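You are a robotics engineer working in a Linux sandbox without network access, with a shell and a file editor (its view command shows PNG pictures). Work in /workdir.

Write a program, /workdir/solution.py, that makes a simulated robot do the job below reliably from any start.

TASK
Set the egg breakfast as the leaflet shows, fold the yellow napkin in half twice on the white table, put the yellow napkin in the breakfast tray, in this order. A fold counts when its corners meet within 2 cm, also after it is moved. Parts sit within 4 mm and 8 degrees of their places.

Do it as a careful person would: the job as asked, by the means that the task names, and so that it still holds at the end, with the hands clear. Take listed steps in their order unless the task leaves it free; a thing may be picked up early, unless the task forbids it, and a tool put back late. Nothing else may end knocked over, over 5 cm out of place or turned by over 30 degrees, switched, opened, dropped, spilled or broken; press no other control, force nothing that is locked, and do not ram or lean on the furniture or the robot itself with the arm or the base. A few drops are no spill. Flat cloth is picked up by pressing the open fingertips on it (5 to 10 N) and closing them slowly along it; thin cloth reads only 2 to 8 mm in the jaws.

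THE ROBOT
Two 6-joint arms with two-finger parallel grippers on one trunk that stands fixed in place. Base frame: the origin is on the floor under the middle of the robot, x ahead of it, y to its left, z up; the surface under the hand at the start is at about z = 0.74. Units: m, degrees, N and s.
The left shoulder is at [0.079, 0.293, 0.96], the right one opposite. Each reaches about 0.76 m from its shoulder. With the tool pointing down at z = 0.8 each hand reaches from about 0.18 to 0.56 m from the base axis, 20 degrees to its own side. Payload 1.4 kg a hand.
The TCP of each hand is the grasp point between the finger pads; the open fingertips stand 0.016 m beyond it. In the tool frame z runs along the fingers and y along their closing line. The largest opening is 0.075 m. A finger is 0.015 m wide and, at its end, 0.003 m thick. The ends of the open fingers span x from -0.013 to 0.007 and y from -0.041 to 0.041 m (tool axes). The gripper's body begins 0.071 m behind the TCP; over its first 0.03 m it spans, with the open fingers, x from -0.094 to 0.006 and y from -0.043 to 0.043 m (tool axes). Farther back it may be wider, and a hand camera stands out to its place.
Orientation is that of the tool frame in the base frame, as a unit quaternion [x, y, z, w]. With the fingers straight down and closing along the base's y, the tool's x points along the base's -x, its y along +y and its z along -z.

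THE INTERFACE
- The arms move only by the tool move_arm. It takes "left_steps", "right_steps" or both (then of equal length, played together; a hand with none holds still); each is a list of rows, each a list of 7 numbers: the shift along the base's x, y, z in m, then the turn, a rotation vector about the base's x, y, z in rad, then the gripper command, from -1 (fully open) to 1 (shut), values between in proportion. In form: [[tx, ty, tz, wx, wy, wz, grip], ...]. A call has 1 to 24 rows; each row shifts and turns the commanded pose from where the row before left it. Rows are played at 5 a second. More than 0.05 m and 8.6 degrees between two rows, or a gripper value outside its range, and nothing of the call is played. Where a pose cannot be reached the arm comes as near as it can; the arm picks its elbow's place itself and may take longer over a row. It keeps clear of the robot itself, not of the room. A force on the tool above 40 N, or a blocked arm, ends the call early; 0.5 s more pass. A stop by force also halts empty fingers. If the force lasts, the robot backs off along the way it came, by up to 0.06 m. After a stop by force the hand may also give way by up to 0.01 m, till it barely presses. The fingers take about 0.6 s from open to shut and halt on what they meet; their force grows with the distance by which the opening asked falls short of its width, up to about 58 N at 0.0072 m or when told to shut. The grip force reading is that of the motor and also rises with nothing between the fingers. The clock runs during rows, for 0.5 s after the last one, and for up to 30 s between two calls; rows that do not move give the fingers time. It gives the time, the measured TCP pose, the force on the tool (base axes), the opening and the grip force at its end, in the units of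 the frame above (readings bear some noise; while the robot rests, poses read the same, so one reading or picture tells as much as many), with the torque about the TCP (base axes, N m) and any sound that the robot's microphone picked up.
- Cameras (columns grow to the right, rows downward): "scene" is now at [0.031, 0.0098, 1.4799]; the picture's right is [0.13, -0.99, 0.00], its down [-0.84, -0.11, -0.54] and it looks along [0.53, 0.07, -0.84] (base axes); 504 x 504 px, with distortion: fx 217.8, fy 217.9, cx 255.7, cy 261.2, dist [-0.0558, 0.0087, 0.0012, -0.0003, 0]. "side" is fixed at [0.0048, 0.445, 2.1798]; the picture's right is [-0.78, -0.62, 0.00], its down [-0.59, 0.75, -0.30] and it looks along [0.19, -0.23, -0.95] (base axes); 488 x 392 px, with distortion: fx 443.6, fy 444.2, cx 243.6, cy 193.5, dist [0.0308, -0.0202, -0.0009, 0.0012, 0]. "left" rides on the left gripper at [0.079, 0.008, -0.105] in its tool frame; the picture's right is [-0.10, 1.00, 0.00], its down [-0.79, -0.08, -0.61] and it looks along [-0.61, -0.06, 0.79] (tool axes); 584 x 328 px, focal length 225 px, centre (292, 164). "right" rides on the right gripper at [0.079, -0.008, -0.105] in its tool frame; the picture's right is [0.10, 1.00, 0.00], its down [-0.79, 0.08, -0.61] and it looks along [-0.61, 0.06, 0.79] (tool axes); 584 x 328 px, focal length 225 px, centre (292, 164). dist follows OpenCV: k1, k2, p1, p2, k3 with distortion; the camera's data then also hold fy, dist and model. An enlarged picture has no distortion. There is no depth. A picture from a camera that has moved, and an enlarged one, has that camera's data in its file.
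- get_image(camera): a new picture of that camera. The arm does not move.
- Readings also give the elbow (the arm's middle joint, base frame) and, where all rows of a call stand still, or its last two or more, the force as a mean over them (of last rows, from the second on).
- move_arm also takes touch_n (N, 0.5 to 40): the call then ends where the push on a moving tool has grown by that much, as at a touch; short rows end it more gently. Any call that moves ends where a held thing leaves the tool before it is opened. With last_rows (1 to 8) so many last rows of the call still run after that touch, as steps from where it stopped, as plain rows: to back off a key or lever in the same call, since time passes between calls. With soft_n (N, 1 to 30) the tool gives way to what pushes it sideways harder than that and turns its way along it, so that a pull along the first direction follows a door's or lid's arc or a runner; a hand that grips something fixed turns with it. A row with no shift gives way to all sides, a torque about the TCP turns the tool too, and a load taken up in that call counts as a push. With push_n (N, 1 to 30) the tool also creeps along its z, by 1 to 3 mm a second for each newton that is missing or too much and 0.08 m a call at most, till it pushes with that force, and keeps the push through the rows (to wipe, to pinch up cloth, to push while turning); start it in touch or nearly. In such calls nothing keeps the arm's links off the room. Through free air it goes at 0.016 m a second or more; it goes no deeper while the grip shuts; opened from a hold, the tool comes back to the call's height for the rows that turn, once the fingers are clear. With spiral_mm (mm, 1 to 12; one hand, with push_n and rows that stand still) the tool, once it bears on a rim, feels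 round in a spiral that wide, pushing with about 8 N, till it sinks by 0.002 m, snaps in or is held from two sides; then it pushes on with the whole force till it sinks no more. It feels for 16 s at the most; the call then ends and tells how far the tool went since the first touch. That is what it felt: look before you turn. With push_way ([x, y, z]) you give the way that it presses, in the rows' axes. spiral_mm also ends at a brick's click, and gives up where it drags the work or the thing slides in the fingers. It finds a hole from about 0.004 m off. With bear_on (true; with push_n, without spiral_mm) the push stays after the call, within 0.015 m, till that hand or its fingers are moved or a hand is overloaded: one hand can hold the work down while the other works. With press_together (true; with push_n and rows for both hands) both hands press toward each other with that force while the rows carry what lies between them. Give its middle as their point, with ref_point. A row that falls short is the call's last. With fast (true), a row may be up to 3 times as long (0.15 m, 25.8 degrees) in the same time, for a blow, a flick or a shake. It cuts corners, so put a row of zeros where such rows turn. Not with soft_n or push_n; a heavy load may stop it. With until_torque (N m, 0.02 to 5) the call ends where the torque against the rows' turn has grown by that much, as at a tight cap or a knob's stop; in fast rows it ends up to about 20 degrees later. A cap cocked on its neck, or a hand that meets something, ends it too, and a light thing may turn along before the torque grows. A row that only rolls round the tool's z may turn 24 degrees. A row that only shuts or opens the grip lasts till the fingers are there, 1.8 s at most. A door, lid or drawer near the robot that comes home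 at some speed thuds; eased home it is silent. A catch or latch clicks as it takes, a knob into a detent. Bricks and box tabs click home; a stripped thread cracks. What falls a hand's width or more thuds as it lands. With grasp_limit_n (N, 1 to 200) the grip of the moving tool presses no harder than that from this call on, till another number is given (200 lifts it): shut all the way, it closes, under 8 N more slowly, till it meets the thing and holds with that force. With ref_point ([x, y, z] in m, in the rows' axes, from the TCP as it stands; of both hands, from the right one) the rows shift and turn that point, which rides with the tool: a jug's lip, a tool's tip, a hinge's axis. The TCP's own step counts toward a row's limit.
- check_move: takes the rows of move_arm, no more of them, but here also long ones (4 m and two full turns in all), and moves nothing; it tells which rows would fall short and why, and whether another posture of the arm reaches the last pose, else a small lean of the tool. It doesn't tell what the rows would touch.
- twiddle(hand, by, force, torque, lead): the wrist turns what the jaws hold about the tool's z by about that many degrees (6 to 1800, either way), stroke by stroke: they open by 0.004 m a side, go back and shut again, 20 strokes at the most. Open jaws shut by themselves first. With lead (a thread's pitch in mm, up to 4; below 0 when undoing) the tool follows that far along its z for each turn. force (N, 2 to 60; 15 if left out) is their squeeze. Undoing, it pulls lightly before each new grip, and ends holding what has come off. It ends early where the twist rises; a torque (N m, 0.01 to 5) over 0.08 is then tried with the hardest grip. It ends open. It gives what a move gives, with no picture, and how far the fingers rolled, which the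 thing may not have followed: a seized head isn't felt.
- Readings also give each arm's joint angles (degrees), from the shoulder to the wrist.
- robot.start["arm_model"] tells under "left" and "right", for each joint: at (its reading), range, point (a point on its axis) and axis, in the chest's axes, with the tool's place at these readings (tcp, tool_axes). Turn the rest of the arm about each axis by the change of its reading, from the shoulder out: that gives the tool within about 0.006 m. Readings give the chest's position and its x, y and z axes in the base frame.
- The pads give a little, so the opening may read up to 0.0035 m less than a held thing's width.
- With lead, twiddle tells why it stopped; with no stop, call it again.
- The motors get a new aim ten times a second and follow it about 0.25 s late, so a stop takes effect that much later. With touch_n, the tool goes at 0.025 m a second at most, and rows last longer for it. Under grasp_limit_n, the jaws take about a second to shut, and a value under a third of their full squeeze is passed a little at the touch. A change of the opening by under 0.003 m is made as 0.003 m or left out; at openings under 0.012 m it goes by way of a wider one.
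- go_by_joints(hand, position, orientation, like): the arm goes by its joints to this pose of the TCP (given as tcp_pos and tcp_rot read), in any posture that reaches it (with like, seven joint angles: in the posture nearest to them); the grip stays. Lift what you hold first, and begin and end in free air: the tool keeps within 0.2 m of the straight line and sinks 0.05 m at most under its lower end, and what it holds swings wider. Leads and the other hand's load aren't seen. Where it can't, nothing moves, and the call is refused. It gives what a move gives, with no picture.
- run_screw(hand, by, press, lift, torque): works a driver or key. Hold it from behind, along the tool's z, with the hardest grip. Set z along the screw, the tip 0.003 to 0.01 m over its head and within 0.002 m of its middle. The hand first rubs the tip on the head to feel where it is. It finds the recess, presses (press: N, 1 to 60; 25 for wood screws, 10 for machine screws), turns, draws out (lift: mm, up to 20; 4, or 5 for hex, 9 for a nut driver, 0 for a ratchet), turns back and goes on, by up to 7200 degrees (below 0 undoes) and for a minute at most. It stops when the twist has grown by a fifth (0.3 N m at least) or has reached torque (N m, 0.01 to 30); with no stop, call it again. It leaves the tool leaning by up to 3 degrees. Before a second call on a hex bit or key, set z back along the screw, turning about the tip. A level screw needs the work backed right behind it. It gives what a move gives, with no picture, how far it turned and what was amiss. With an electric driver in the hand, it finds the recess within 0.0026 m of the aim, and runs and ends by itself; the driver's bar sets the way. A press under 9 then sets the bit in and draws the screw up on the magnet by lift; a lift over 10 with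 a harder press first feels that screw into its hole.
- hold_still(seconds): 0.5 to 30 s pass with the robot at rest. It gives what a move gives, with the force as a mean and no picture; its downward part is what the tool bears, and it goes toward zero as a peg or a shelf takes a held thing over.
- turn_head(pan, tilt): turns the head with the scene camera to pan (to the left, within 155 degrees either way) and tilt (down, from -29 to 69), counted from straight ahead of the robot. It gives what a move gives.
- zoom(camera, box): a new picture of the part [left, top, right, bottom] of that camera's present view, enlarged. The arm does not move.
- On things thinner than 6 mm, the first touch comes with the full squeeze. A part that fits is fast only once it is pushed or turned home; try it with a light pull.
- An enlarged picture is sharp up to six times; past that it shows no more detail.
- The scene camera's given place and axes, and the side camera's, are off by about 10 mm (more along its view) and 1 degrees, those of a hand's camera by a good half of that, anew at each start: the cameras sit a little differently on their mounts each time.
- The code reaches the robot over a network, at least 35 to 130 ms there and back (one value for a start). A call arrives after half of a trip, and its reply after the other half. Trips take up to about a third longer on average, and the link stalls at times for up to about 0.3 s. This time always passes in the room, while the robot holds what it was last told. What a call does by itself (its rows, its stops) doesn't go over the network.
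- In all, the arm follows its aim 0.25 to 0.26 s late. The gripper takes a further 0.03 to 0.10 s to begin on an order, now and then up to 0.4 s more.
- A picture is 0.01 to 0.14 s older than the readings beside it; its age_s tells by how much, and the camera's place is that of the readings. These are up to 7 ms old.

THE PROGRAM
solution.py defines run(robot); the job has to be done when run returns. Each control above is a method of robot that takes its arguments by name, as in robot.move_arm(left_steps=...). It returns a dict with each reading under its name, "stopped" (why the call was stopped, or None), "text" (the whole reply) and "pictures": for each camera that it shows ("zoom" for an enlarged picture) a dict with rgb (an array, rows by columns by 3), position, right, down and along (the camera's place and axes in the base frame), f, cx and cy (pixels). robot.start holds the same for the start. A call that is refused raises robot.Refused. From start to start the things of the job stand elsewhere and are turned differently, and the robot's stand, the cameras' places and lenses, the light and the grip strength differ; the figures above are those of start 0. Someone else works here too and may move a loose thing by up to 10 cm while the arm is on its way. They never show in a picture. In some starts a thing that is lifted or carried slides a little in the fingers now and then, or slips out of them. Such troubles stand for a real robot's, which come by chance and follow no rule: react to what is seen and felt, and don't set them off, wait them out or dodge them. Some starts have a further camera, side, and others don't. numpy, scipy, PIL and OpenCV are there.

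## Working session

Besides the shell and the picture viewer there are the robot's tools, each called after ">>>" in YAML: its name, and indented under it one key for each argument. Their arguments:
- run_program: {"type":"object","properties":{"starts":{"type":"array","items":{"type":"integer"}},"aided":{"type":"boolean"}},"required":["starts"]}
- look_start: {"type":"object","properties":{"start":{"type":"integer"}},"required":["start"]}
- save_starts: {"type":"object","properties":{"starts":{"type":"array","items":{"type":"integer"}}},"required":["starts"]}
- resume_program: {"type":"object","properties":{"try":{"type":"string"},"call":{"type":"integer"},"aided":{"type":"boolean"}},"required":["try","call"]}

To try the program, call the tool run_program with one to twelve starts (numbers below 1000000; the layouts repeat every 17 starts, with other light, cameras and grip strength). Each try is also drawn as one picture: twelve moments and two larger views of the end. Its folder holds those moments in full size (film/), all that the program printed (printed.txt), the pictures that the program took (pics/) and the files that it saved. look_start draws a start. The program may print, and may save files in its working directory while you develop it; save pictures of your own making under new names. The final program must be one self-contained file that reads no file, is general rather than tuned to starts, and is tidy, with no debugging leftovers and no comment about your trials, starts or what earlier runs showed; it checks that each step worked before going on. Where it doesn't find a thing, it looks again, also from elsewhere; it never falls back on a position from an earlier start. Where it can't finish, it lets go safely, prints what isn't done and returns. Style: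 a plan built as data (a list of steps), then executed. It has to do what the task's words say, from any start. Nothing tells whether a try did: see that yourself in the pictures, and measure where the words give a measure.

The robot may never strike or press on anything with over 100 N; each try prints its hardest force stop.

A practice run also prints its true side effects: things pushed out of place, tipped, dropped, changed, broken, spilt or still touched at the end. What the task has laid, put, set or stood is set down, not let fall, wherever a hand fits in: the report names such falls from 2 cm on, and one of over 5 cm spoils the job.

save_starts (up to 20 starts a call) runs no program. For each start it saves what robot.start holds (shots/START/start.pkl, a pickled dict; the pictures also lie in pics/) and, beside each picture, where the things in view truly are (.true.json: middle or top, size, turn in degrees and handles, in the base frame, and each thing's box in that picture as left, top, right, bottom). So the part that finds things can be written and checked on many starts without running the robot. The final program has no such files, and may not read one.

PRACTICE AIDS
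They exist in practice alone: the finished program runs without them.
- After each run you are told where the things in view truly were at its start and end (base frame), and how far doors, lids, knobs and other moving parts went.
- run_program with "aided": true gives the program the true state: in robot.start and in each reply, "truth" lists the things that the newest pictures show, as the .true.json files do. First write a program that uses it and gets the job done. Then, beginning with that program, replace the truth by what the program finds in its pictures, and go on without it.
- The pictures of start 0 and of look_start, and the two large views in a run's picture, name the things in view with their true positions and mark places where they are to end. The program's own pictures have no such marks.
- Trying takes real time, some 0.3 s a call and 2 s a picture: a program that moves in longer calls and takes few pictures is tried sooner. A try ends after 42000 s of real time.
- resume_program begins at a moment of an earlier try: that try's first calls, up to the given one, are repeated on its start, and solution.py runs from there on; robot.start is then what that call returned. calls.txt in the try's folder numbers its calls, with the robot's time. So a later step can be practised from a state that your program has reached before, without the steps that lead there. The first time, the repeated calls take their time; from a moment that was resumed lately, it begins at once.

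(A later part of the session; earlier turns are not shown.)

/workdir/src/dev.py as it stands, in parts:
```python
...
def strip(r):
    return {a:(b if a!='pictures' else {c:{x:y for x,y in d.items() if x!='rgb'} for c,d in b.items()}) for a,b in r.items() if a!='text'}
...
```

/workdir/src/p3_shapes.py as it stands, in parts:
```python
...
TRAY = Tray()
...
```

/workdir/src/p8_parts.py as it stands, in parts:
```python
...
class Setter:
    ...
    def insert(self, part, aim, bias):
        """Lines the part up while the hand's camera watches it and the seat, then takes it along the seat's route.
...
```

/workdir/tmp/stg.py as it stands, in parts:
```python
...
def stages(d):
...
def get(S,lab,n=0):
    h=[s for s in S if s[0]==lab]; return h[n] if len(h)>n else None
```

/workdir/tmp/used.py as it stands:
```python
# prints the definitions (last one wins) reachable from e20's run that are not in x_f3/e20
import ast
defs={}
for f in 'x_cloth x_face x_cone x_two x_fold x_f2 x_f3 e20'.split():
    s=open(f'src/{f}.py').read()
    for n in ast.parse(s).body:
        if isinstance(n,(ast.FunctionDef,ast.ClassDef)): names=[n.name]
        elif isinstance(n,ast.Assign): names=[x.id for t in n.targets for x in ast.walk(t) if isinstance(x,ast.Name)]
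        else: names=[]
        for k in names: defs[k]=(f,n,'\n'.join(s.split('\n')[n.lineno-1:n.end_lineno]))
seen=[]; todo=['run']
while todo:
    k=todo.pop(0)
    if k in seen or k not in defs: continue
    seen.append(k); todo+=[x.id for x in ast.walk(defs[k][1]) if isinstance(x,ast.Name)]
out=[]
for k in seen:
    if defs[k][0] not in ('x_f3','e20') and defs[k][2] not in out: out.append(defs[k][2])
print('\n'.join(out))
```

```bash
cd /workdir; python3 tmp/used.py
```

```text
def moved(ks,by): return {a:k+np.r_[by,0,0,0] for a,k in ks.items()}
def prepare(robot,sides=('left','right')):
    c=setup(robot,sides); virtual(c); top=robot.truth['white table'][0]['top']; c.near,c.left=top[0]-.34,top[1]+.7
    view=box(c.near-.02,c.near+.44,c.left-.44,c.left+.06,TABLE,TABLE+.05)
    def shots(label): c.belief.look(None,view); robot.say('   ',label,k3(robot),offs(corners(robot)),robot.truth['yellow napkin'][0].get('top_z'))
    c.shots=shots; return c
def leaflet(c):
    robot=c.body.robot; t=robot.truth.get('leaflet')
    c.things.append(Thing(Board(),true_pose(t[0]) if t else pose([c.near+.53,c.left-.47,TABLE],rot(-90*DEG*Z))))
def moved_by(Q,p,q):
    centre=Q.mean(0); path=p+np.linspace(0,1,12)[:,None]*(q-p); w=trail(centre,.135,path)[-1]
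    return apply(pose(q,rot(w*Z))@pose(-p),Q)
END=np.array([1,0,16])*MM
def glide(c,keys,speed,label=None,rest=0,give=(15,20,25),opening=4*MM):
    """keys: a list of {arm:(point,wish)}"""
    last={a:a.target for a in keys[0]}; out={a:[] for a in last}
    for k in keys:
        for a,(P,R) in k.items():
            last[a]=solve(c,a,P,R,give,opening,start=last[a],other={b:last[b] for b in last if b is not a}); out[a].append(last[a])
    follow(c,out,speed,label,rest)
def carry3(c,a,d0,bite,size,pitch,over):
    """d0: the direction from the held corner to the opposite one"""
    robot=c.body.robot; tray=c.belief.tray; bed=apply(tray,TRAY.BED); T0=a.target; G=apply(T0,END); nu=wrap(heading(T0[:3,2])-heading(d0))/DEG; long=size*2**.5-bite
    h=min((wrap(heading(tray[:3,0])+(45+90*k)*DEG) for k in range(4)),key=lambda h:abs(h+45*DEG)); d=level(h); far=bed+size*.707*d; soft=(40,12,15)
    turned=lambda d,p:rot(heading(d)*Z)@rot(p*DEG*Y)@flat(nu,0); key=lambda s,z,p:{a:(far-s*d+z*Z,turned(d,p),soft)}; up=lambda s,z,p:{a:(G+s*d0+z*Z,turned(d0,p),soft)}
    robot.say('carry: nu',round(nu),'bite',mm(bite),'way',round(h/DEG))
    glide2(c,[up(.005,.04,32),up(.04,.125,42),up(.1,long+.005,pitch),up(.12,long+.05,pitch)],.09,'lifted',rest=2); c.shots('lifted'); eyes(c,[a],0)
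    if a.gap<.3*MM: raise Trouble('lost')
    s=.012-over
    while a.margin(put(far-s*d+(long+.03)*Z,flat(heading(far-s*d-a.base)/DEG,12),END))<6*DEG and s<.07: s+=.005
    robot.say('reach',mm(s))
    glide2(c,[{a:((G+.12*d0+far-s*d)/2*[1,1,0]+(TABLE+long+.055)*Z,turned(d+d0,pitch),soft)},key(s,long+.03,pitch)],.12,'over bed',rest=3); c.shots('over bed')
    glide2(c,[key(s,long-.005,pitch),key(max(s+.025,.05-over),long-.035,pitch),key(.115-over,long-.095,pitch)],.06,'half laid'); c.shots('half laid')
    glide2(c,[key(long-.045-over/2,.07,45),key(long-.012,.034,45),key(long,.018,45)],.06,'laid',rest=1); c.shots('laid'); eyes(c,[a],0)
    T=a.target; c.body.move({a:[jaw(T,o) for o in (.004,.008,.008)]},{a:[.018]},free=False); P=apply(jaw(T,.008),END)
    glide(c,[{a:(P+b,T[:3,:3])} for b in (-.012*d+.006*Z,-.03*d+.016*Z,-.04*d+.07*Z)],.05,'let go',give=(15,15,15),opening=.018)
    c.park(a); c.belief.look(None,apply(tray,box(-.16,.16,-.2,.2,0,.02))); c.shots('IN TRAY'); robot.say('bed',mm(apply(inv(tray),corners(robot))-TRAY.BED).round().tolist(),'tray',robot.truth['breakfast tray'][0]['centre'])
def corners(robot): return np.array(robot.truth['yellow napkin'][0]['own_corners'])
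FAKE=False
def plan2(c,Q,goal,turn,spots):
    centre=Q.mean(0); g=np.linspace(.05,.95,10); pts=np.array([Q[0]+s*(Q[1]-Q[0])+t*(Q[3]-Q[0]) for s in g for t in g]); gy=np.linalg.norm(pts-centre,axis=1).mean(); best=None
    s=np.linspace(0,1,25)[:,None]
    for p in spots:
      for bulge in (0,-.08,.08,-.16,.16):
        w=turn
        for _ in range(2):
            q=goal+rot(w*Z)@(p-Q[0]); path=p+s*(q-p)+4*s*(1-s)*bulge*np.cross(q-p,Z); ws=trail(centre,gy,path); w=ws[-1]
        J=((w-turn)/(4*DEG))**2+(bulge/.12)**2+(max(0,path[:,1].max()-c.left+.015)/.002)**2+(max(0,max(c.near+.02,.265)-path[:,0].min())/.005)**2+(max(0,.07-(p-centre)@unit(q-p))/.05)**2+(max(0,np.linalg.norm(path-[.06,.3,TABLE],axis=1).max()-.5)/.04)**2
        if best is None or J<best[0]: best=J,path,w,bulge
    return best
def haul3(c,a,path,thick,wish=None,give=(25,15,60),force=7):
    body=c.body; path=np.c_[path[:,:2],np.full(len(path),TABLE+thick)]; n=len(path)-1; out=unit(flatv(path[-1]-a.base))
    also=[lambda T:(shifted(T,.06*Z+.012*out),4*MM)]; wish=pointing(heading(path[n//2]-a.base)) if wish is None else wish
    A=solve(c,a,path[0],wish,give,also=also,room=12*MM)
    B=solve(c,a,path[-1],A[:3,:3],(15,15,15),also=also,room=12*MM); why=a.why
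    A=solve(c,a,path[0],B[:3,:3],(15,15,15),also=also,room=12*MM); a.why+=why
    c.travel({a:shifted(A,.07*Z)},{a:0.}); low=shifted(A,.024*Z); body.move({a:a.line(low,.07)},rest=1); body.settle({a:low},1.5*MM,2)
    touch(c,a,A,Z,TABLE+thick); p0=apply(a.pose,END); path=path+flatv(p0-path[0]); way=unit(path[-1]-path[-2]); end=path[-1].copy(); path[-1]+=2*MM*way
    slide2(c,a,path,A,B,TABLE+thick,force)
    body.robot.say('dragged',mm((end-path[0])[:2]),'err',mm(apply(a.pose,END)-end),st(a)); lift_off(c,a,B[:3,:3])
def present(c,a,spot,point,thick,overhang,ahead,h=-47,tol=.004,pitch=32,gain=1.):
    """draws the cloth leftwards until point() overhangs; ends hovering beside it"""
    for k in range(3):
        by=c.left+overhang-point()[1]
        if abs(by)>tol*(k>0 or by<0)+.002*(k==0): p=spot(); by/=gain; haul3(c,a,np.array([p,p+by*Y]),thick,flat(-48,pitch),(15,25,10),4.5); c.moved(p,p+by*Y)
        elif k: break
        K=grip_keys(c,a,point()[0]+ahead,h,.07); c.travel({a:K(1,35)},{a:.07}); c.shots('at edge'); eyes(c,[a],0)
def side_grip2(c,a,x,first,h=-47):
    body=c.body; wide=.07; K=grip_keys(c,a,x,h,wide); why=a.why; low=-24 if first else -40
    body.move(along({a:[a.target,K(1,20),K(1,low),K(.4,low)]},.08),rest=1); body.settle({a:K(.4,low)},2*MM,1); eyes(c,[a],0)
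    if first: a.why=why; touch(c,a,K(0,low),Y,c.left,3); a.push=np.zeros(3)
    for clear in (6,11):
        U=against(K(0,low),wide,Y,c.left+clear*MM); up=shifted(U,(6-low)*MM*Z)
        body.move({a:([U,U] if first or clear>6 else a.line(U,.05)+[U])+a.line(up,.05,start=U)},rest=1,free=False); err=a.pose[:3,3]-up[:3,3]
        if err[2]>-14*MM: break
        body.robot.say('stuck',mm(err))
    else: raise Trouble('stuck')
    eyes(c,[a],0); T=jaw(shifted(up,.002*Z),-wide); shut_on(c,a,T,6); body.robot.say('side grip',why,'err',mm(err),st(a)); c.shots('gripped'); eyes(c,[a],0)
    return .3*MM<a.gap<14*MM
def back_out(c,a,by,opening=.05):
    T=a.target; c.body.grip(a,opening,2); follow(c,{a:[solve(c,a,apply(T,END)+b,T[:3,:3],(15,15,15),opening) for b in by]},.06)
def straddle(c,a,P,h,pitch,depth,wide=.07):
    body=c.body; R=flat(h,pitch,0); axis=R[:,2]
    T=solve(c,a,P+depth*axis,R,(10,10,8),wide,also=[lambda T:(shifted(T,-.05*T[:3,2]),wide)]); why=a.why; S=shifted(T,-.05*T[:3,2])
    if norm(a.target[:3,3]-S[:3,3])<.15: body.move({a:a.line(S,.09)},{a:[wide]},rest=1)
    else: c.travel({a:S},{a:wide})
    body.settle({a:S},1.5*MM,2); eyes(c,[a],0); c.shots('before straddle')
    body.move({a:a.line(T,.05)},rest=1,free=False); eyes(c,[a],0); shut_on(c,a,T,1) if 0 else body.play({a:[a.aim]*6},{a:[.05,.03,.015,0,0,0]})
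    body.robot.say('straddled',why,st(a)); eyes(c,[a],0)
    return .3*MM<a.gap<14*MM
def pat(c,a,S,way,thick):
    P=flatv(S)+(TABLE+thick)*Z; up=-.03*way+.035*Z
    T=solve(c,a,P-.012*way,flat(-48,48),(15,25,10),also=[lambda T:(shifted(T,up+.04*Z),4*MM)],room=12*MM); T=against(T,0,Z,TABLE+thick)
    c.travel({a:shifted(T,up+.03*Z)},{a:0.}); c.body.move(along({a:[a.target,shifted(T,up),shifted(T,.008*Z-.002*way)]},.06),rest=1,free=False)
    aims=[]
    for k in (0,.5,1,1,1): a.push=-4*k*Z; aims.append(a.aim_at(T))
    c.body.play({a:aims}); lift_off(c,a,T[:3,:3])
def flatv(v): return np.r_[v[:2],0]
def solve(c,a,P,R,give,opening=4*MM,spot=END,start=None,other=None,also=(),room=8*MM):
    """give: sd (deg) of turns about the wished tool axes"""
    give=np.array(give)*DEG; P=np.asarray(P,float)
    def parts(T,o=opening): return a.margin(T),a.guard(T),c.clearance(a,T,o,touching=True),c.apart({a:T,**(other or {})},o)
    def cost(x):
        T=put(P,R@rot(x),spot); v=((x/give)**2).sum()
        for U,o in [(T,opening)]+[f(T) for f in also]:
            m,g,k,p=parts(U,o)
            v+=(max(0,7*DEG-m)/(1.5*DEG))**2+(max(0,12*MM-g)/(3*MM))**2+(max(0,room-k)/(2*MM))**2+(max(0,35*MM-p)/(8*MM))**2
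        return v
    x=min([np.zeros(3)]+([] if start is None else [rotvec(R.T@start[:3,:3])]),key=cost); best=cost(x); step=12*DEG
    ways=np.vstack([np.eye(3),-np.eye(3)]+[[[s,t,0],[s,0,t],[0,s,t]] for s in(.7,-.7) for t in(.7,-.7)])
    while step>1*DEG:
        for k,d in enumerate(ways):
            v=cost(x+step*d)
            if v<best-1e-3: x,best=x+step*d,v; ways=np.roll(ways,-k,0); break
        else: step/=2
    T=put(P,R@rot(x),spot); m,g,k,p=parts(T); z=T[:3,2]
    a.why=f'[{a.side[0]} h{heading(z)/DEG:.0f} p{-np.arcsin(z[2])/DEG:.0f} x{(x/DEG).round().astype(int).tolist()} m{m/DEG:.0f} g{g*1e3:.0f} c{k*1e3:.0f} a{p*1e3:.0f} J{best:.0f}]'
    return T
def touch(c,a,T,normal,level_,force=5):
    body=c.body; T=against(T,a.opening,normal,level_)
    for depth in (1,9,17):
        goal=shifted(T,-depth*MM*normal); aims=[a.aim_at(P) for P in a.line(goal,.035)]
        for k in (.33,.66,1,1,1)[3*(depth>1):]: a.push=-k*force*normal; aims.append(a.aim_at(goal))
        body.play({a:aims}); held=(apply(a.pose,END)-apply(a.true(a.goal+a.give(a.goal),a.errors),END))@normal
        if held>4.5*MM or FAKE: break
    else: raise Trouble('no touch')
    miss,sd=(0,0) if FAKE else feel(c.belief,a,lead(a.pose,a.opening,normal),normal,level_)
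    body.robot.say('touched',normal,'depth',depth,'held',mm(held),'miss',mm(miss),'sd',mm(sd),a.force,a.why)
def lift_off(c,a,R,height=.055):
    a.push=np.zeros(3); p=apply(a.pose,END); top=solve(c,a,p+height*Z,R,(15,15,15))
    c.body.move({a:[put(p+z*height*Z,blend(pose(rotation=R),top,z*z)[:3,:3],END) for z in (.02,.08,.2,.45,.8,1)]},free=False)
def flat(h,p,cam=-1,roll=0): return pointing(h*DEG,(90-p)*DEG)@rot((cam*90+roll)*DEG*Z)
def setup(robot,sides):
    c=Cell(robot); body=c.body; b=c.belief
    T=true_pose(robot.truth['breakfast tray'][0]); b.put_tray(T); c.park(*body.arms)
    p=b.look(None,apply(T,box(-.145,.145,-.2,.2,0,.02)))
    b.put_tray(T,1*MM,.4*DEG)
    f=b.see_tray(None,[p],30*MM)
    for a in body.arms[::-1]:
        if a.side in sides:
            c.calibrate(a,VIEWS)
            if a.side=='right': c.park(a)
    return c
def virtual(c):
    for (x,r),sh in zip(TRAY.RINGS,(CUP,SALT,PEPPER,CUP)):
        T=c.belief.tray@pose([x,TRAY.RING_Y,TRAY.FLOOR]); c.things.append(Thing(sh,T))
        if sh is CUP: c.things.append(Thing(BROWN_EGG,shifted(T,.019*Z)))
def k3(robot): return mm(corners(robot)-[0,0,TABLE]).round().astype(int).tolist()
def offs(K): return ' '.join(f'{i}{j}:{mm(K[i]-K[j]).round().astype(int).tolist()}' for i,j in ((0,3),(1,2),(0,1),(3,2)) if norm(K[i]-K[j])<.12)
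class Board:
    def distance(s,p): return np.maximum(outside(p,[-.21,-.0965,0],[.21,.0965,.265]),(-(p[:,1]+.0965)+.27*p[:,2])*.96)
def trail(centre,gyration,path):
    """centre and turn of a sheet that a fingertip draws along the path"""
    r=(path[0]-centre)[:2]; turn=0; out=[]
    for a,b in zip(path,path[1:]):
        u=(b-a)[:2]; w=(r[0]*u[1]-r[1]*u[0])/(gyration**2+r@r); turn+=w
        r=np.array([r[0]*np.cos(w)-r[1]*np.sin(w),r[0]*np.sin(w)+r[1]*np.cos(w)]); out.append(turn)
    return np.array(out)
def follow(c,keys,speed=.08,label=None,rest=0,openings=None):
    paths=along({a:[a.target]+k for a,k in keys.items()},speed)
    m=min(a.margin(T) for a,P in paths.items() for T in P); g=min(a.guard(T) for a,P in paths.items() for T in P)
    r=c.body.move(paths,openings,free=False,rest=rest)
    if label: c.body.robot.say(label,f'm{m/DEG:.0f} g{g*1e3:.0f}',[(st(a),mm(a.pose[:3,3]-paths[a][-1][:3,3]).round().astype(int).tolist(),getattr(a,'why','')) for a in paths])
    if r['stopped']: raise Trouble('stopped')
def glide2(c,keys,speed,label=None,rest=0,opening=4*MM):
    """keys: a list of {arm:(point,wish,give)}"""
    last={a:a.target for a in keys[0]}; out={a:[] for a in last}; whys=[]
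    for k in keys:
        for a,(P,R,give) in k.items():
            last[a]=solve(c,a,P,R,give,opening,start=last[a],other={b:last[b] for b in last if b is not a}); out[a].append(last[a])
            if a.side=='right' or len(k)==1: whys.append(a.why[a.why.index('x'):-1])
    follow(c,out,speed,label,rest); c.body.robot.say('      keys',whys)
def eyes(c,arms,r=.05):
    for a in arms: c.belief.look(a,tips(c,a,r) if r else None)
def release(c,a,wide=.018,back=.034,up=.008):
    T=a.target; c.body.move({a:[jaw(T,o) for o in (wide/2,wide,wide)]},{a:[wide]},free=False); out=-unit(flatv(T[:3,2])); G=apply(jaw(T,wide),END)
    glide(c,[{a:(G+by,T[:3,:3])} for by in (back*out+up*Z,(back+.008)*out+.06*Z)],.05,'let go',give=(15,15,15),opening=wide)
def edge_frame(u): f=unit(np.cross(u,Z)); return np.c_[f,u,np.cross(f,u)]
def laid_flat(a,K):
    G=apply(a.pose,END); return flatv(G)+norm(K-G)*unit(flatv(K-G))
def along(keys,speed,spot=END):
    """keys: {arm:[T...]} starting at the present pose"""
    P={a:np.array([apply(T,spot) for T in k]) for a,k in keys.items()}
    d=np.max([[max(norm(P[a][i+1]-P[a][i]),.14*norm(rotvec(k[i+1]@inv(k[i])))) for i in range(len(k)-1)] for a,k in keys.items()],axis=0)
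    s=np.r_[0,np.cumsum(d+1e-6)]; e=np.interp(eased(s[-1],speed)*s[-1],s,np.arange(len(s))); out={}
    for a,k in keys.items():
        out[a]=[]
        for u in e:
            i=min(int(u),len(k)-2); f=u-i; out[a].append(put(P[a][i]+f*(P[a][i+1]-P[a][i]),blend(k[i],k[i+1],f)[:3,:3],spot))
    return out
def st(arm): return f'z{mm(arm.pose[2,3]-TABLE)} F{arm.force[2]} g{mm(arm.gap)}'
def against(T,gap,normal,level_): return shifted(T,(level_-apply(T,lead(T,gap,normal))@normal)*normal)
def jaw(T,opening): return shifted(T,-down(T)*opening/2)   # same lower finger, opened
def put(P,R,spot): return pose(np.asarray(P,float)-R@spot,R)
def slide2(c,a,path,A,B,level_,force):
    d=np.r_[0,np.cumsum(np.linalg.norm(np.diff(path,axis=0),axis=1))]; u=eased(d[-1],.06); pts=np.array([np.interp(u*d[-1],d,k) for k in path.T]).T; aims=[]; last=path[0]
    for p,s in zip(pts,u):
        a.push=-force*Z+.25*force*unit(flatv(p-last)); last=p; aims.append(a.aim_at(against(put(p,blend(A,B,s)[:3,:3],END),0,Z,level_)))
    c.body.play({a:aims+aims[-1:]*2})
def grip_keys(c,a,x,h,wide):
    tip=np.array([x,c.left+.009,TABLE+.006]); out=np.array([-.03,.05,0])
    T=solve(c,a,tip,flat(h,27),(15,25,10),also=[lambda T,z=z:(jaw(shifted(T,z*Z+out),wide),wide) for z in (-.046,.03)])
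    return lambda o,z:jaw(put(tip*[1,1,0]+o*out+(TABLE+z*MM)*Z,T[:3,:3],END),wide)
def shut_on(c,a,T,rows=7):
    os_=np.linspace(a.opening,0,rows+1)[1:]
    c.body.move({a:[jaw(T,o) for o in os_]},{a:np.r_[a.opening,os_]},rest=3,free=False)
def feel(b,arm,spot,normal,level_):
    joints=b.JOINTS[arm.side]; base=slice(joints.start+9,joints.start+12); b.P[base,base]+=np.outer(normal,normal)*(4*MM)**2
    height=lambda e:apply(arm.true(arm.q,e),spot)@normal; e=b.x[joints]; H=np.zeros(len(b.x)); H[joints]=[(height(e+s)-height(e))/1e-5 for s in 1e-5*np.eye(15)]
    miss=level_-height(e); sd=np.sqrt(H@b.P@H-(4*MM)**2); gain=b.P@H/(H@b.P@H+(.5*MM)**2); b.x+=gain*miss; b.P-=np.outer(gain,H@b.P)
    for a in b.body.arms: a.errors=b.x[b.JOINTS[a.side]].copy()
    return miss,sd
def lead(T,gap,normal):
    P=tip_corners(gap)
    if normal[2]==0: P=P[apply(T,P)[:,2]<apply(T,END)[2]]
    return P[(apply(T,P)@normal).argmin()]
VIEWS=[(0,10,0,.42),(35,10,-15,.38),(-30,25,10,.34)]
def tips(c,a,r=.05): return apply(a.pose,box(-.03,.03,-r,r,-.02,.016))
def down(T): return -np.sign(T[2,1])*T[:3,1]      # towards the lower finger
def tip_corners(gap): return np.array([[x,s*(gap/2+y),z] for x,z in ((6*MM,16*MM),(-5*MM,16*MM),(-13*MM,8*MM)) for y in (0,3*MM) for s in (-1,1)])
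```

```bash
cd /workdir; cat tmp/lab.py; cat tmp/stg.py; cat src/x_parts.py | head -80; cat src/dev.py
```

```text
# python3 tmp/lab.py RUN scale cols "label1,label2" starts...   scene zooms by label (label:n = n-th such); label+L / label+R = next hand picture
import sys,re,pickle,glob,cv2,numpy as np
run,scale,cols,labels=sys.argv[1],float(sys.argv[2]),int(sys.argv[3]),sys.argv[4].split(','); ims=[]
for s in sys.argv[5:]:
    d=f'runs/{run}_start{s}'; log=pickle.load(open(d+'/log.pkl','rb')); files=sorted(glob.glob(d+'/pics/*.png')); nums=sorted({int(f.split('/')[-1].split('_')[0]) for f in files})
    ks=[k for k,l in enumerate(log) if l[2].get('pictures')]; num=dict(zip(ks,nums)) if len(ks)==len(nums) else dict(zip(ks[::-1],nums[::-1]))
    lines=open(d+'/log.txt').read().split('\n')
    for lab in labels:
        m=re.match(r'([^:+<]+)(?::(\d+))?(?:([+<])([LR])(\d*))?$',lab); name,n,way,hand,skip=m.groups(); n=int(n or 0); skip=int(skip or 0)
        hit=[int(l[1:].split()[0]) for l in lines if re.search(r'\] +'+re.escape(name)+r' \[\[',l)] or [int(l[1:].split()[0]) for l in lines if '] '+name in l]
        im=None
        if len(hit)>n:
            k=hit[n]; cam='zoom'
            if hand:
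                cam=dict(L='left',R='right')[hand]; c=[j for j in ks if cam in log[j][2]['pictures'] and (j>k if way=='+' else j<=k)]; c=c if way=='+' else c[::-1]; k=c[skip] if len(c)>skip else None
            if k in num:
                im=cv2.imread(f'{d}/pics/{num[k]:03d}_{cam}.png')
        if im is None: im=np.zeros((8,8,3),np.uint8)
        else:
            if hand: im=im[:,40:544]
            im=cv2.resize(im,None,fx=scale,fy=scale,interpolation=cv2.INTER_AREA if scale<=1 else cv2.INTER_CUBIC); cv2.putText(im,f'{s} {lab} {num[k]}',(2,12),0,.45,(0,0,255),1)
        ims.append(im)
rows=[ims[i:i+cols] for i in range(0,len(ims),cols)]; w=max(i.shape[1] for i in ims); M=[]
for r in rows:
    R=np.zeros((max(i.shape[0] for i in r),cols*w,3),np.uint8)
    for k,i in enumerate(r): R[:i.shape[0],k*w:k*w+i.shape[1]]=i
    M.append(R)
cv2.imwrite('tmp/m.png',np.vstack(M))
import re,glob,sys,pickle,numpy as np
def stages(d):
    out=[]
    for l in open(d+'/log.txt'):
        m=re.search(r'^\[(\d+) .*?\] +([A-Za-z0-9 ]+?) (\[\[.*?\]\])',l)
        if m:
            try: K=np.array(eval(m.group(3)))
            except: continue
            if K.shape==(4,3): out.append((m.group(2),int(m.group(1)),K))
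    return out
def get(S,lab,n=0):
    h=[s for s in S if s[0]==lab]; return h[n] if len(h)>n else None
def ring(k): return Seat(pose([TRAY.RINGS[k][0],TRAY.RING_Y,6*MM]),RING,7*MM)
def bowl(k): return Seat(pose([TRAY.RINGS[k][0],TRAY.RING_Y,32.3*MM]),BOWL,19*MM)
def job(egg=14):
    return [Part('egg cup',CUP,30,ring(0)),Part('egg cup',CUP,30,ring(3)),Part('salt shaker',SALT,30,ring(1)),Part('pepper shaker',PEPPER,30,ring(2)),
      Part('brown boiled egg',BROWN_EGG,egg,bowl(0)),Part('white boiled egg',WHITE_EGG,egg,bowl(3)),Part('wooden egg spoon',SPOON,25,Seat(pose([0,.0788,.016]),SLOT))]
def nearest_truth(robot,part):
    return min(robot.truth[part.name],key=lambda t:norm(np.array(t['centre'])-part.middle))
def tilt_of(T): return np.arccos(np.clip(T[2,2],-1,1))/DEG
def versus(robot,c,part):
    """estimate and truth in the tray frame"""
    if part.pose is None: return 'none'
    t=nearest_truth(robot,part); tr=apply(inv(true_pose(robot.truth['breakfast tray'][0])),t['centre']); es=apply(inv(c.belief.tray),part.middle)
    return f"err{mm(es-tr).tolist()} tilt {tilt_of(part.pose):.0f}/{t['tilt']}"
def in_seat(robot,part):
    goal=apply(true_pose(robot.truth['breakfast tray'][0])@part.seat.pose,part.shape.middle); t=min(robot.truth[part.name],key=lambda t:norm(np.array(t['centre'])-goal))
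    return mm((np.array(t['centre'])-goal)@true_pose(robot.truth['breakfast tray'][0])[:3,:3]).tolist(),t['tilt'],round(wrap((t['yaw']-robot.truth['breakfast tray'][0]['yaw'])*DEG)/DEG)
def spy(robot,c,S):
    robot.data=[]; look=c.belief.look; R=c.body.right; S.fits=[]; S.label=''
    def keep(*k):
        p=look(*k); robot.data.append(dict(call=len(robot.log)-1,label=S.label,camera=p.pose,tool=R.pose,gap=R.gap,tray=c.belief.tray,parts=[(q.name,q.pose,q.placed) for q in S.parts],truth=dict(robot.truth),hand=bool(k) and k[0] is not None,load0=R.load and R.load.pose,anchor=S.anchor,
          arms={a.side:(a.pose,a.gap) for a in c.body.arms},side=k[0].side if k and k[0] is not None else 'scene')); return p
    c.belief.look=keep; g=globals(); lk=g['likelier']
    def lk1(f,a,b):
        def f1(x): r=f(x); S.fits.append(r); return r
        S.fits=[]; r=lk(f1,a,b); S.fits=S.fits[-2:] if len(S.fits)<=2 else [S.fits[0],S.fits[-1]]; return r
    seek0=g['seek']
    def seek1(*a,**k):
        f=seek0(*a,**k)
        if S.label.startswith(('inspect','check')): S.fits.append(f)
        return f
    g['seek']=seek1; g['likelier']=lk1; see=c.belief.see_tray
    def see1(*a): S.trayfit=see(*a); return S.trayfit
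    c.belief.see_tray=see1
    def wrap_(name):
        f=getattr(S,name)
        def h(part,*a,**k):
            S.fits=[]; S.trayfit=None; S.label=name+' '+part.name; n=len(robot.data)
            try: return f(part,*a,**k)
            finally:
                if len(robot.data)>n: robot.data[-1].update(result=part.pose,load=R.load and R.load.pose,part=part.name,fit=S.fits[-1].pose if S.fits else None,traypose=S.trayfit and S.trayfit.pose,after=c.belief.tray)
                more=''
                if name=='sight' and part.pose is not None and R.load:
                    sh,tu=part.shape.miss(part.pose,c.belief.tray@part.seat.pose); more=f'off{mm(-sh@c.belief.tray[:3,:3]).tolist()} {norm(tu)/DEG:.0f}d held{mm(apply(R.load.pose,part.shape.waist)).tolist()} true{in_seat(robot,part)[0]}'
                if name=='follow' and part.pose is not None: more=f'tool{mm(apply(inv(R.pose),apply(part.pose,part.shape.waist))).tolist()}'
                robot.say(' ',name,[round(x.support,2) for x in S.fits],'T%.2f'%S.trayfit.support if S.trayfit else '',versus(robot,c,part),more)
        setattr(S,name,h)
    for n in ('inspect','follow','sight','check'): wrap_(n)
    def note(name):
        f=getattr(S,name)
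        def h(part,*a,**k):
            if name=='attempt':
                if time.time()-robot.t0>getattr(robot.__dict__.get('cap'),'real',1e9): raise KeyboardInterrupt
                robot.say('==',part.name)
            try: r=f(part,*a,**k)
            except Trouble as e:
                if name in ('attempt',): robot.say('TROUBLE',e,in_seat(robot,part))
                raise
            if name=='pick': robot.say('picked gap',mm(R.gap),'tilt',round(tilt_of(R.pose@pose(rotation=rot(np.pi*X)))),'q',(R.q/DEG).round().astype(int).tolist(),'place q',(R.joints(r[0])/DEG).round().astype(int).tolist(),'' if r[1] else 'VIA')
            elif name=='attempt': robot.say('RESULT',part.name,part.sits,*in_seat(robot,part),'tray',robot.truth['breakfast tray'][0]['centre'][:2])
            return r
        setattr(S,name,h)
    for n in ('pick','attempt'): note(n)
    ins=S.insert; jd=S.judge
    def insert(part,aim,bias):
        h=ins(part,aim,bias); robot.say('  insert',mm(bias),'high',mm(h),*in_seat(robot,part)); return h
    def judge(part,pics):
        v=jd(part,pics); robot.say('  judge',part.name[:6],round(v,2),(motion(inv(c.belief.tray@part.seat.pose)@part.pose,part.shape.middle)*[1e3,1e3,1e3,57,57,57]).round(1).tolist(),*in_seat(robot,part)); return v
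    S.insert=insert; S.judge=judge
    survey0=S.survey
    def survey():
        S.label='survey'; survey0()
        robot.say('survey',len(S.views),[None if p.pose is None else 'S' if p.sits else (int(1e3*norm(np.array(nearest_truth(robot,p)['centre'])-p.middle)),int(tilt_of(p.pose))) for p in S.parts])
    S.survey=survey
def true_part(t,shape): return held_at(np.array(t['centre']),rot(t['yaw']*DEG*Z)@rot(t['tilt']*DEG*Y),shape.middle)

# ---- development only
import pickle, time, traceback, base64, zlib
np.set_printoptions(precision=2,suppress=True,linewidth=220,legacy='1.25')
def strip(r):
    return {a:(b if a!='pictures' else {c:{x:y for x,y in d.items() if x!='rgb'} for c,d in b.items()}) for a,b in r.items() if a!='text'}
class Recorder:
    def __init__(s,robot):
        s.robot=robot; s.start=robot.start; s.Refused=robot.Refused; s.log=[('start',{},strip(robot.start))]; s.truth={}; s.lines=[]; s.t=0; s.t0=time.time(); s.note(robot.start)
    def note(s,r):
        s.t=r.get('t',s.t)
        if 'truth' in r:
            s.seen=r['truth']
            for n in {t['name'] for t in r['truth']}: s.truth[n]=[t for t in r['truth'] if t['name']==n]
    def __getattr__(s,name):
        def call(**k):
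            r=getattr(s.robot,name)(**k); s.log.append((name,k,dict(strip(r),text=r.get('text','')[:3000]))); s.note(r)
            odd=[l for l in r.get('text','').split('\n') if l.strip() and not l.startswith(('t:','left_','right_','chest','head','truth','picture','zoom','scene','stops so far')) and 'joints allow' not in l]
            if odd and name not in ('zoom','get_image'): s.say('!!',name,' | '.join(odd)[:160])
            return r
        return call
    def say(s,*a): s.lines.append(f'[{len(s.log)-1} t={s.t:.0f} r={time.time()-s.t0:.0f}] '+' '.join(map(str,a)))
def recorded(fn):
    def run(robot):
        rec=Recorder(robot)
        try: fn(rec)
        except Exception: print(traceback.format_exc()[-1500:])
        finally: pickle.dump(rec.log,open('log.pkl','wb')); pickle.dump(rec.__dict__.get('data'),open('data.pkl','wb')); open('log.txt','w').write('\n'.join(rec.lines)+'\n')
    return run
def mm(v): return np.round(np.asarray(v)*1000,1)
def true_pose(t): return pose([t['centre'][0],t['centre'][1],TABLE],rot(t['yaw']*DEG*Z))
SIG={0: [0.46, -0.02], 1: [0.444, -0.028], 2: [0.522, -0.155], 3: [0.502, -0.083], 4: [0.393, -0.063], 5: [0.479, -0.115], 6: [0.467, -0.162], 7: [0.455, -0.119], 8: [0.491, -0.028], 9: [0.526, -0.123], 10: [0.525, -0.217], 11: [0.406, -0.057], 12: [0.461, -0.113], 13: [0.41, -0.108], 14: [0.477, -0.071], 15: [0.404, -0.137], 16: [0.495, -0.242]}
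def layout(robot):
    c=np.array(robot.truth['breakfast tray'][0]['centre'][:2]); return min(SIG,key=lambda i:norm(c-SIG[i]))
```

```bash
cd /workdir; python3 tmp/lab.py 023 0.75 5 "start,at edge,sail,both,hung,laid half,came back,FOLD 1,top,over,FOLD 2,turned,lifted,laid,IN TRAY" 35 && ls -la tmp/m.png
```

```text
-rw-r--r-- 1 agent agent 2541352 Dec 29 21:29 tmp/m.png
```

View /workdir/tmp/m.png

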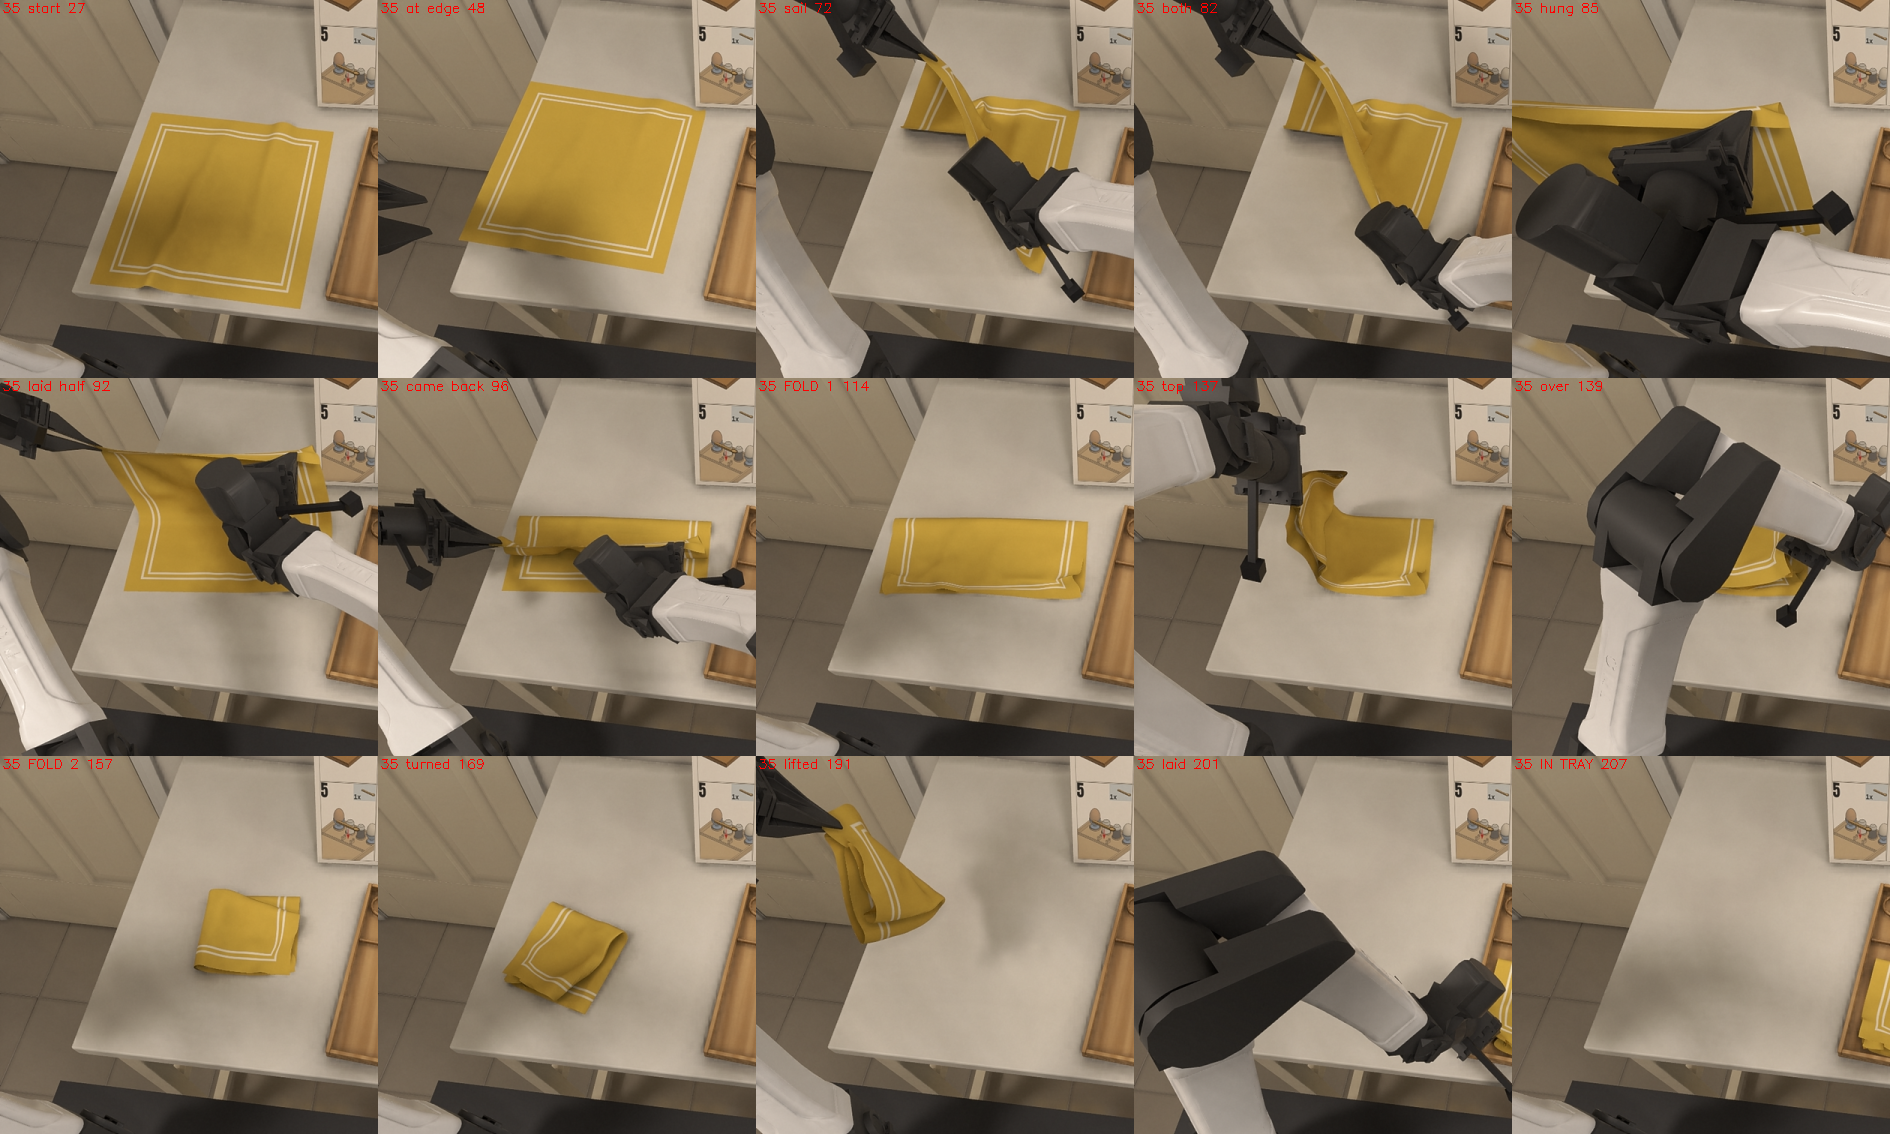

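```bash
cd /workdir; python3 tmp/lab.py 023 0.6 6 "top,top+L,nearly+L,placed:1+L,gone,FOLD 2" 34 35 36 37 38 39 ; python3 - <<'P'
import sys; sys.path.insert(0,'tmp')
from stg import *
for s in (34,35,36,37,38,39,40,43,44,47,48,50):
    S=stages(f'runs/023_start{s}'); print(s,open(f'runs/023_start{s}/log.txt').readline()[14:110].strip())
    for lab,n in (('FOLD 1',0),('gripped',-1),('over',0),('nearly',0),('placed',1),('gone',0),('IN TRAY',0)):
        h=[x for x in S if x[0]==lab]
        if lab=='gripped': h=[x for x in h if get(S,'top') and x[1]<get(S,'top')[1]]
        if len(h)>max(n,0):
            K=h[n][2]
            if lab in('FOLD 1','gripped'): print('   ',lab,'K3-K0',K[3]-K[0],'K2-K1',K[2]-K[1])
            else: print('   ',lab,(K-np.r_[K[0,:2],0]).tolist())
P
```

```text
34 riant [0.17 0.13 0.25] apex 0.182 0.188 tight 1.0 0.7 mid 0.055 hp 30 False
    FOLD 1 K3-K0 [-3  0  3] K2-K1 [-18  -6   0]
    gripped K3-K0 [-2 -1  3] K2-K1 [-25  -9   7]
    over [[0, 0, 1], [-10, 41, 80], [-17, 12, 56], [1, -3, 3]]
    nearly [[0, 0, 0], [4, 16, 48], [-5, -11, 19], [1, -4, 4]]
    placed [[0, 0, 0], [16, 13, 34], [-5, -20, 11], [1, -5, 2]]
    gone [[0, 0, 0], [9, -7, 19], [-7, -21, 3], [1, -5, 1]]
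    IN TRAY [[0, 0, 6], [126, -142, 7], [-16, 8, 25], [-3, -1, 14]]
35 riant [0.17 0.13 0.25] apex 0.172 0.175 tight 0.7 1.0 mid 0.055 hp 45 True
    FOLD 1 K3-K0 [-10   1   3] K2-K1 [ -3 -13   2]
    gripped K3-K0 [-11   0   3] K2-K1 [ -4 -11  -2]
    over [[0, 0, 0], [-7, 12, 66], [-6, 12, 51], [-6, -2, 3]]
    nearly [[0, 0, 0], [-7, 2, 33], [-1, 1, 12], [-7, -2, 5]]
    placed [[0, 0, 0], [-5, -3, 12], [-4, 1, 5], [-6, -3, 1]]
    gone [[0, 0, 0], [-10, 3, 6], [-5, 1, 9], [-6, -3, 1]]
    IN TRAY [[0, 0, 17], [12, 15, 26], [-1, 7, 21], [-5, 5, 18]]
36 riant [0.15 0.11 0.27] apex 0.182 0.188 tight 1.3 0.7 mid 0.067 hp 30 False
    FOLD 1 K3-K0 [-8 -3  4] K2-K1 [-18  -4   6]
    gripped K3-K0 [-8 -3  4] K2-K1 [-24  -3   3]
    over [[0, 0, 0], [0, 25, 70], [0, 2, 28], [-7, -4, 4]]
    nearly [[0, 0, 0], [1, 8, 26], [-12, 0, 3], [-8, -4, 3]]
    placed [[0, 0, 0], [5, 4, 11], [-14, 0, 1], [-8, -4, 1]]
    gone [[0, 0, 0], [2, 3, 9], [-15, 0, 1], [-8, -4, 1]]
    IN TRAY [[0, 0, 6], [5, 6, 20], [-9, 16, 12], [-13, 8, 10]]
37 riant [0.15 0.11 0.27] apex 0.172 0.175 tight 1.0 1.0 mid 0.067 hp 45 False
    FOLD 1 K3-K0 [-6  3 11] K2-K1 [-14  -9   0]
    gripped K3-K0 [-6  3 11] K2-K1 [-20  -8  -1]
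    over [[0, 0, 0], [-5, 22, 77], [-14, 8, 47], [-4, 1, 13]]
    nearly [[0, 0, 0], [-3, 10, 41], [-13, 0, 5], [-2, -1, 7]]
    placed [[0, 0, 0], [0, 8, 26], [-13, 0, 10], [-2, -2, 8]]
    gone [[0, 0, 0], [-2, 5, 26], [-15, 0, 7], [-3, -2, 8]]
    IN TRAY [[0, 0, 6], [1, 1, 13], [0, 19, 7], [-3, 5, 9]]
38 riant [0.17 0.13 0.25] apex 0.172 0.188 tight 1.3 1.0 mid 0.055 hp 60 False
    FOLD 1 K3-K0 [-5 -1  0] K2-K1 [-11 -11   3]
    gripped K3-K0 [-5 -1  0] K2-K1 [-14 -13  15]
    over [[0, 0, 0], [-5, 19, 70], [0, 6, 37], [-4, -5, 0]]
    nearly [[0, 0, 0], [-2, 2, 31], [-14, 2, 22], [-2, -6, 0]]
    placed [[0, 0, 0], [1, -2, 18], [-12, 1, 17], [-3, -6, 9]]
    gone [[0, 0, 0], [-2, -4, 6], [-16, 0, 4], [-4, -7, 2]]
39 riant [0.15 0.11 0.27] apex 0.182 0.188 tight 0.7 1.0 mid 0.067 hp 60 False
    FOLD 1 K3-K0 [-17  11  11] K2-K1 [-13  -8   0]
    gripped K3-K0 [-16  11  11] K2-K1 [-14  -6   1]
    over [[0, 0, 0], [-4, 18, 64], [3, 0, 26], [-14, 8, 11]]
    nearly [[0, 0, 0], [-4, 9, 25], [-5, 3, 18], [-14, 9, 13]]
    placed [[0, 0, 0], [-5, 17, 28], [-9, 6, 17], [-11, 4, 2]]
    gone [[0, 0, 0], [-8, 13, 18], [-9, 3, 4], [-11, 5, 3]]
    IN TRAY [[0, 0, 21], [153, -127, 32], [0, 2, 22], [1, 5, 22]]
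40 riant [0.17 0.13 0.25] apex 0.182 0.175 tight 1.0 1.3 mid 0.055 hp 30 True
    FOLD 1 K3-K0 [-8  6  6] K2-K1 [ -7 -10   1]
    gripped K3-K0 [-8  6  6] K2-K1 [-10  -9  -6]
    over [[0, 0, 0], [-2, 5, 55], [17, -8, 28], [-7, 4, 4]]
    nearly [[0, 0, 0], [-3, -2, 24], [17, -10, 5], [-9, 4, 1]]
    placed [[0, 0, 0], [-6, -3, 16], [14, -11, 0], [-12, 4, 0]]
    gone [[0, 0, 0], [-4, -5, 0], [14, -11, 0], [-12, 4, 0]]
43 riant [0.15 0.11 0.27] apex 0.182 0.175 tight 1.3 1.3 mid 0.067 hp 30 False
    FOLD 1 K3-K0 [-13  -2   1] K2-K1 [-2 -2  4]
    gripped K3-K0 [-13  -2   2] K2-K1 [-7 -3  8]
    over [[0, 0, 3], [-1, 6, 68], [14, -19, 37], [-10, -7, 6]]
    nearly [[0, 0, 0], [0, -7, 27], [10, -22, 3], [-12, -6, 0]]
    placed [[0, 0, 0], [2, -9, 3], [7, -22, 4], [-11, -7, 1]]
    gone [[0, 0, 0], [1, -10, 3], [7, -22, 1], [-10, -7, 1]]
44 riant [0.17 0.13 0.25] apex 0.172 0.188 tight 0.7 1.3 mid 0.055 hp 45 False
    FOLD 1 K3-K0 [ 5 -2  0] K2-K1 [-1  2  1]
    gripped K3-K0 [ 5 -1  0] K2-K1 [-4  0  5]
    over [[0, 0, 0], [-5, 22, 76], [-11, 18, 66], [10, -4, 2]]
    nearly [[0, 0, 0], [-2, 13, 47], [-8, 7, 39], [9, -3, 2]]
    placed [[0, 0, 0], [12, 25, 40], [1, 9, 33], [10, -4, 1]]
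    gone [[0, 0, 0], [11, 11, 46], [1, -2, 32], [10, -3, 1]]
    IN TRAY [[0, 0, 6], [-2, -32, 20], [-29, -6, 23], [-4, -8, 7]]
47 riant [0.15 0.11 0.27] apex 0.172 0.188 tight 1.0 1.3 mid 0.067 hp 45 False
    FOLD 1 K3-K0 [-4  2  2] K2-K1 [-18  -5   2]
    gripped K3-K0 [-4  2  1] K2-K1 [-21  -4  -4]
    over [[0, 0, 0], [6, 36, 79], [19, 1, 26], [-1, -2, 1]]
    nearly [[0, 0, 0], [7, 21, 42], [18, -3, 5], [-1, -3, 1]]
    placed [[0, 0, 0], [26, 38, 39], [15, -2, 2], [-3, -2, 1]]
    gone [[0, 0, 0], [8, 19, 29], [17, -3, 1], [-3, -2, 1]]
    IN TRAY [[0, 0, 14], [14, 0, 10], [0, -21, 18], [-4, 0, 17]]
48 riant [0.17 0.13 0.25] apex 0.172 0.175 tight 1.3 0.7 mid 0.055 hp 60 True
    FOLD 1 K3-K0 [22 36  1] K2-K1 [  7 -21   1]
    gripped K3-K0 [22 36  1] K2-K1 [ -1 -22  -3]
    over [[0, 0, 0], [19, 45, 66], [48, 50, 2], [22, 37, 1]]
    nearly [[0, 0, 0], [17, 34, 31], [46, 47, 2], [22, 37, 1]]
    placed [[0, 0, 0], [18, 34, 28], [34, 40, 6], [21, 37, 1]]
    gone [[0, 0, 0], [21, 32, 27], [33, 40, 6], [22, 37, 1]]
50 riant [0.15 0.11 0.27] apex 0.182 0.175 tight 0.7 0.7 mid 0.067 hp 60 False
    FOLD 1 K3-K0 [-2 -2  2] K2-K1 [-12   0   5]
    gripped K3-K0 [-1 -1  2] K2-K1 [-12   3  -5]
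    over [[0, 0, 0], [-3, 30, 66], [-10, 12, 46], [0, -2, 2]]
    nearly [[0, 0, 0], [-4, 15, 28], [-15, 6, 15], [0, -2, 2]]
    placed [[0, 0, 0], [0, 5, 10], [-16, 5, 6], [0, -2, 1]]
    gone [[0, 0, 0], [-2, 8, 3], [-16, 6, 1], [0, -2, 1]]
```

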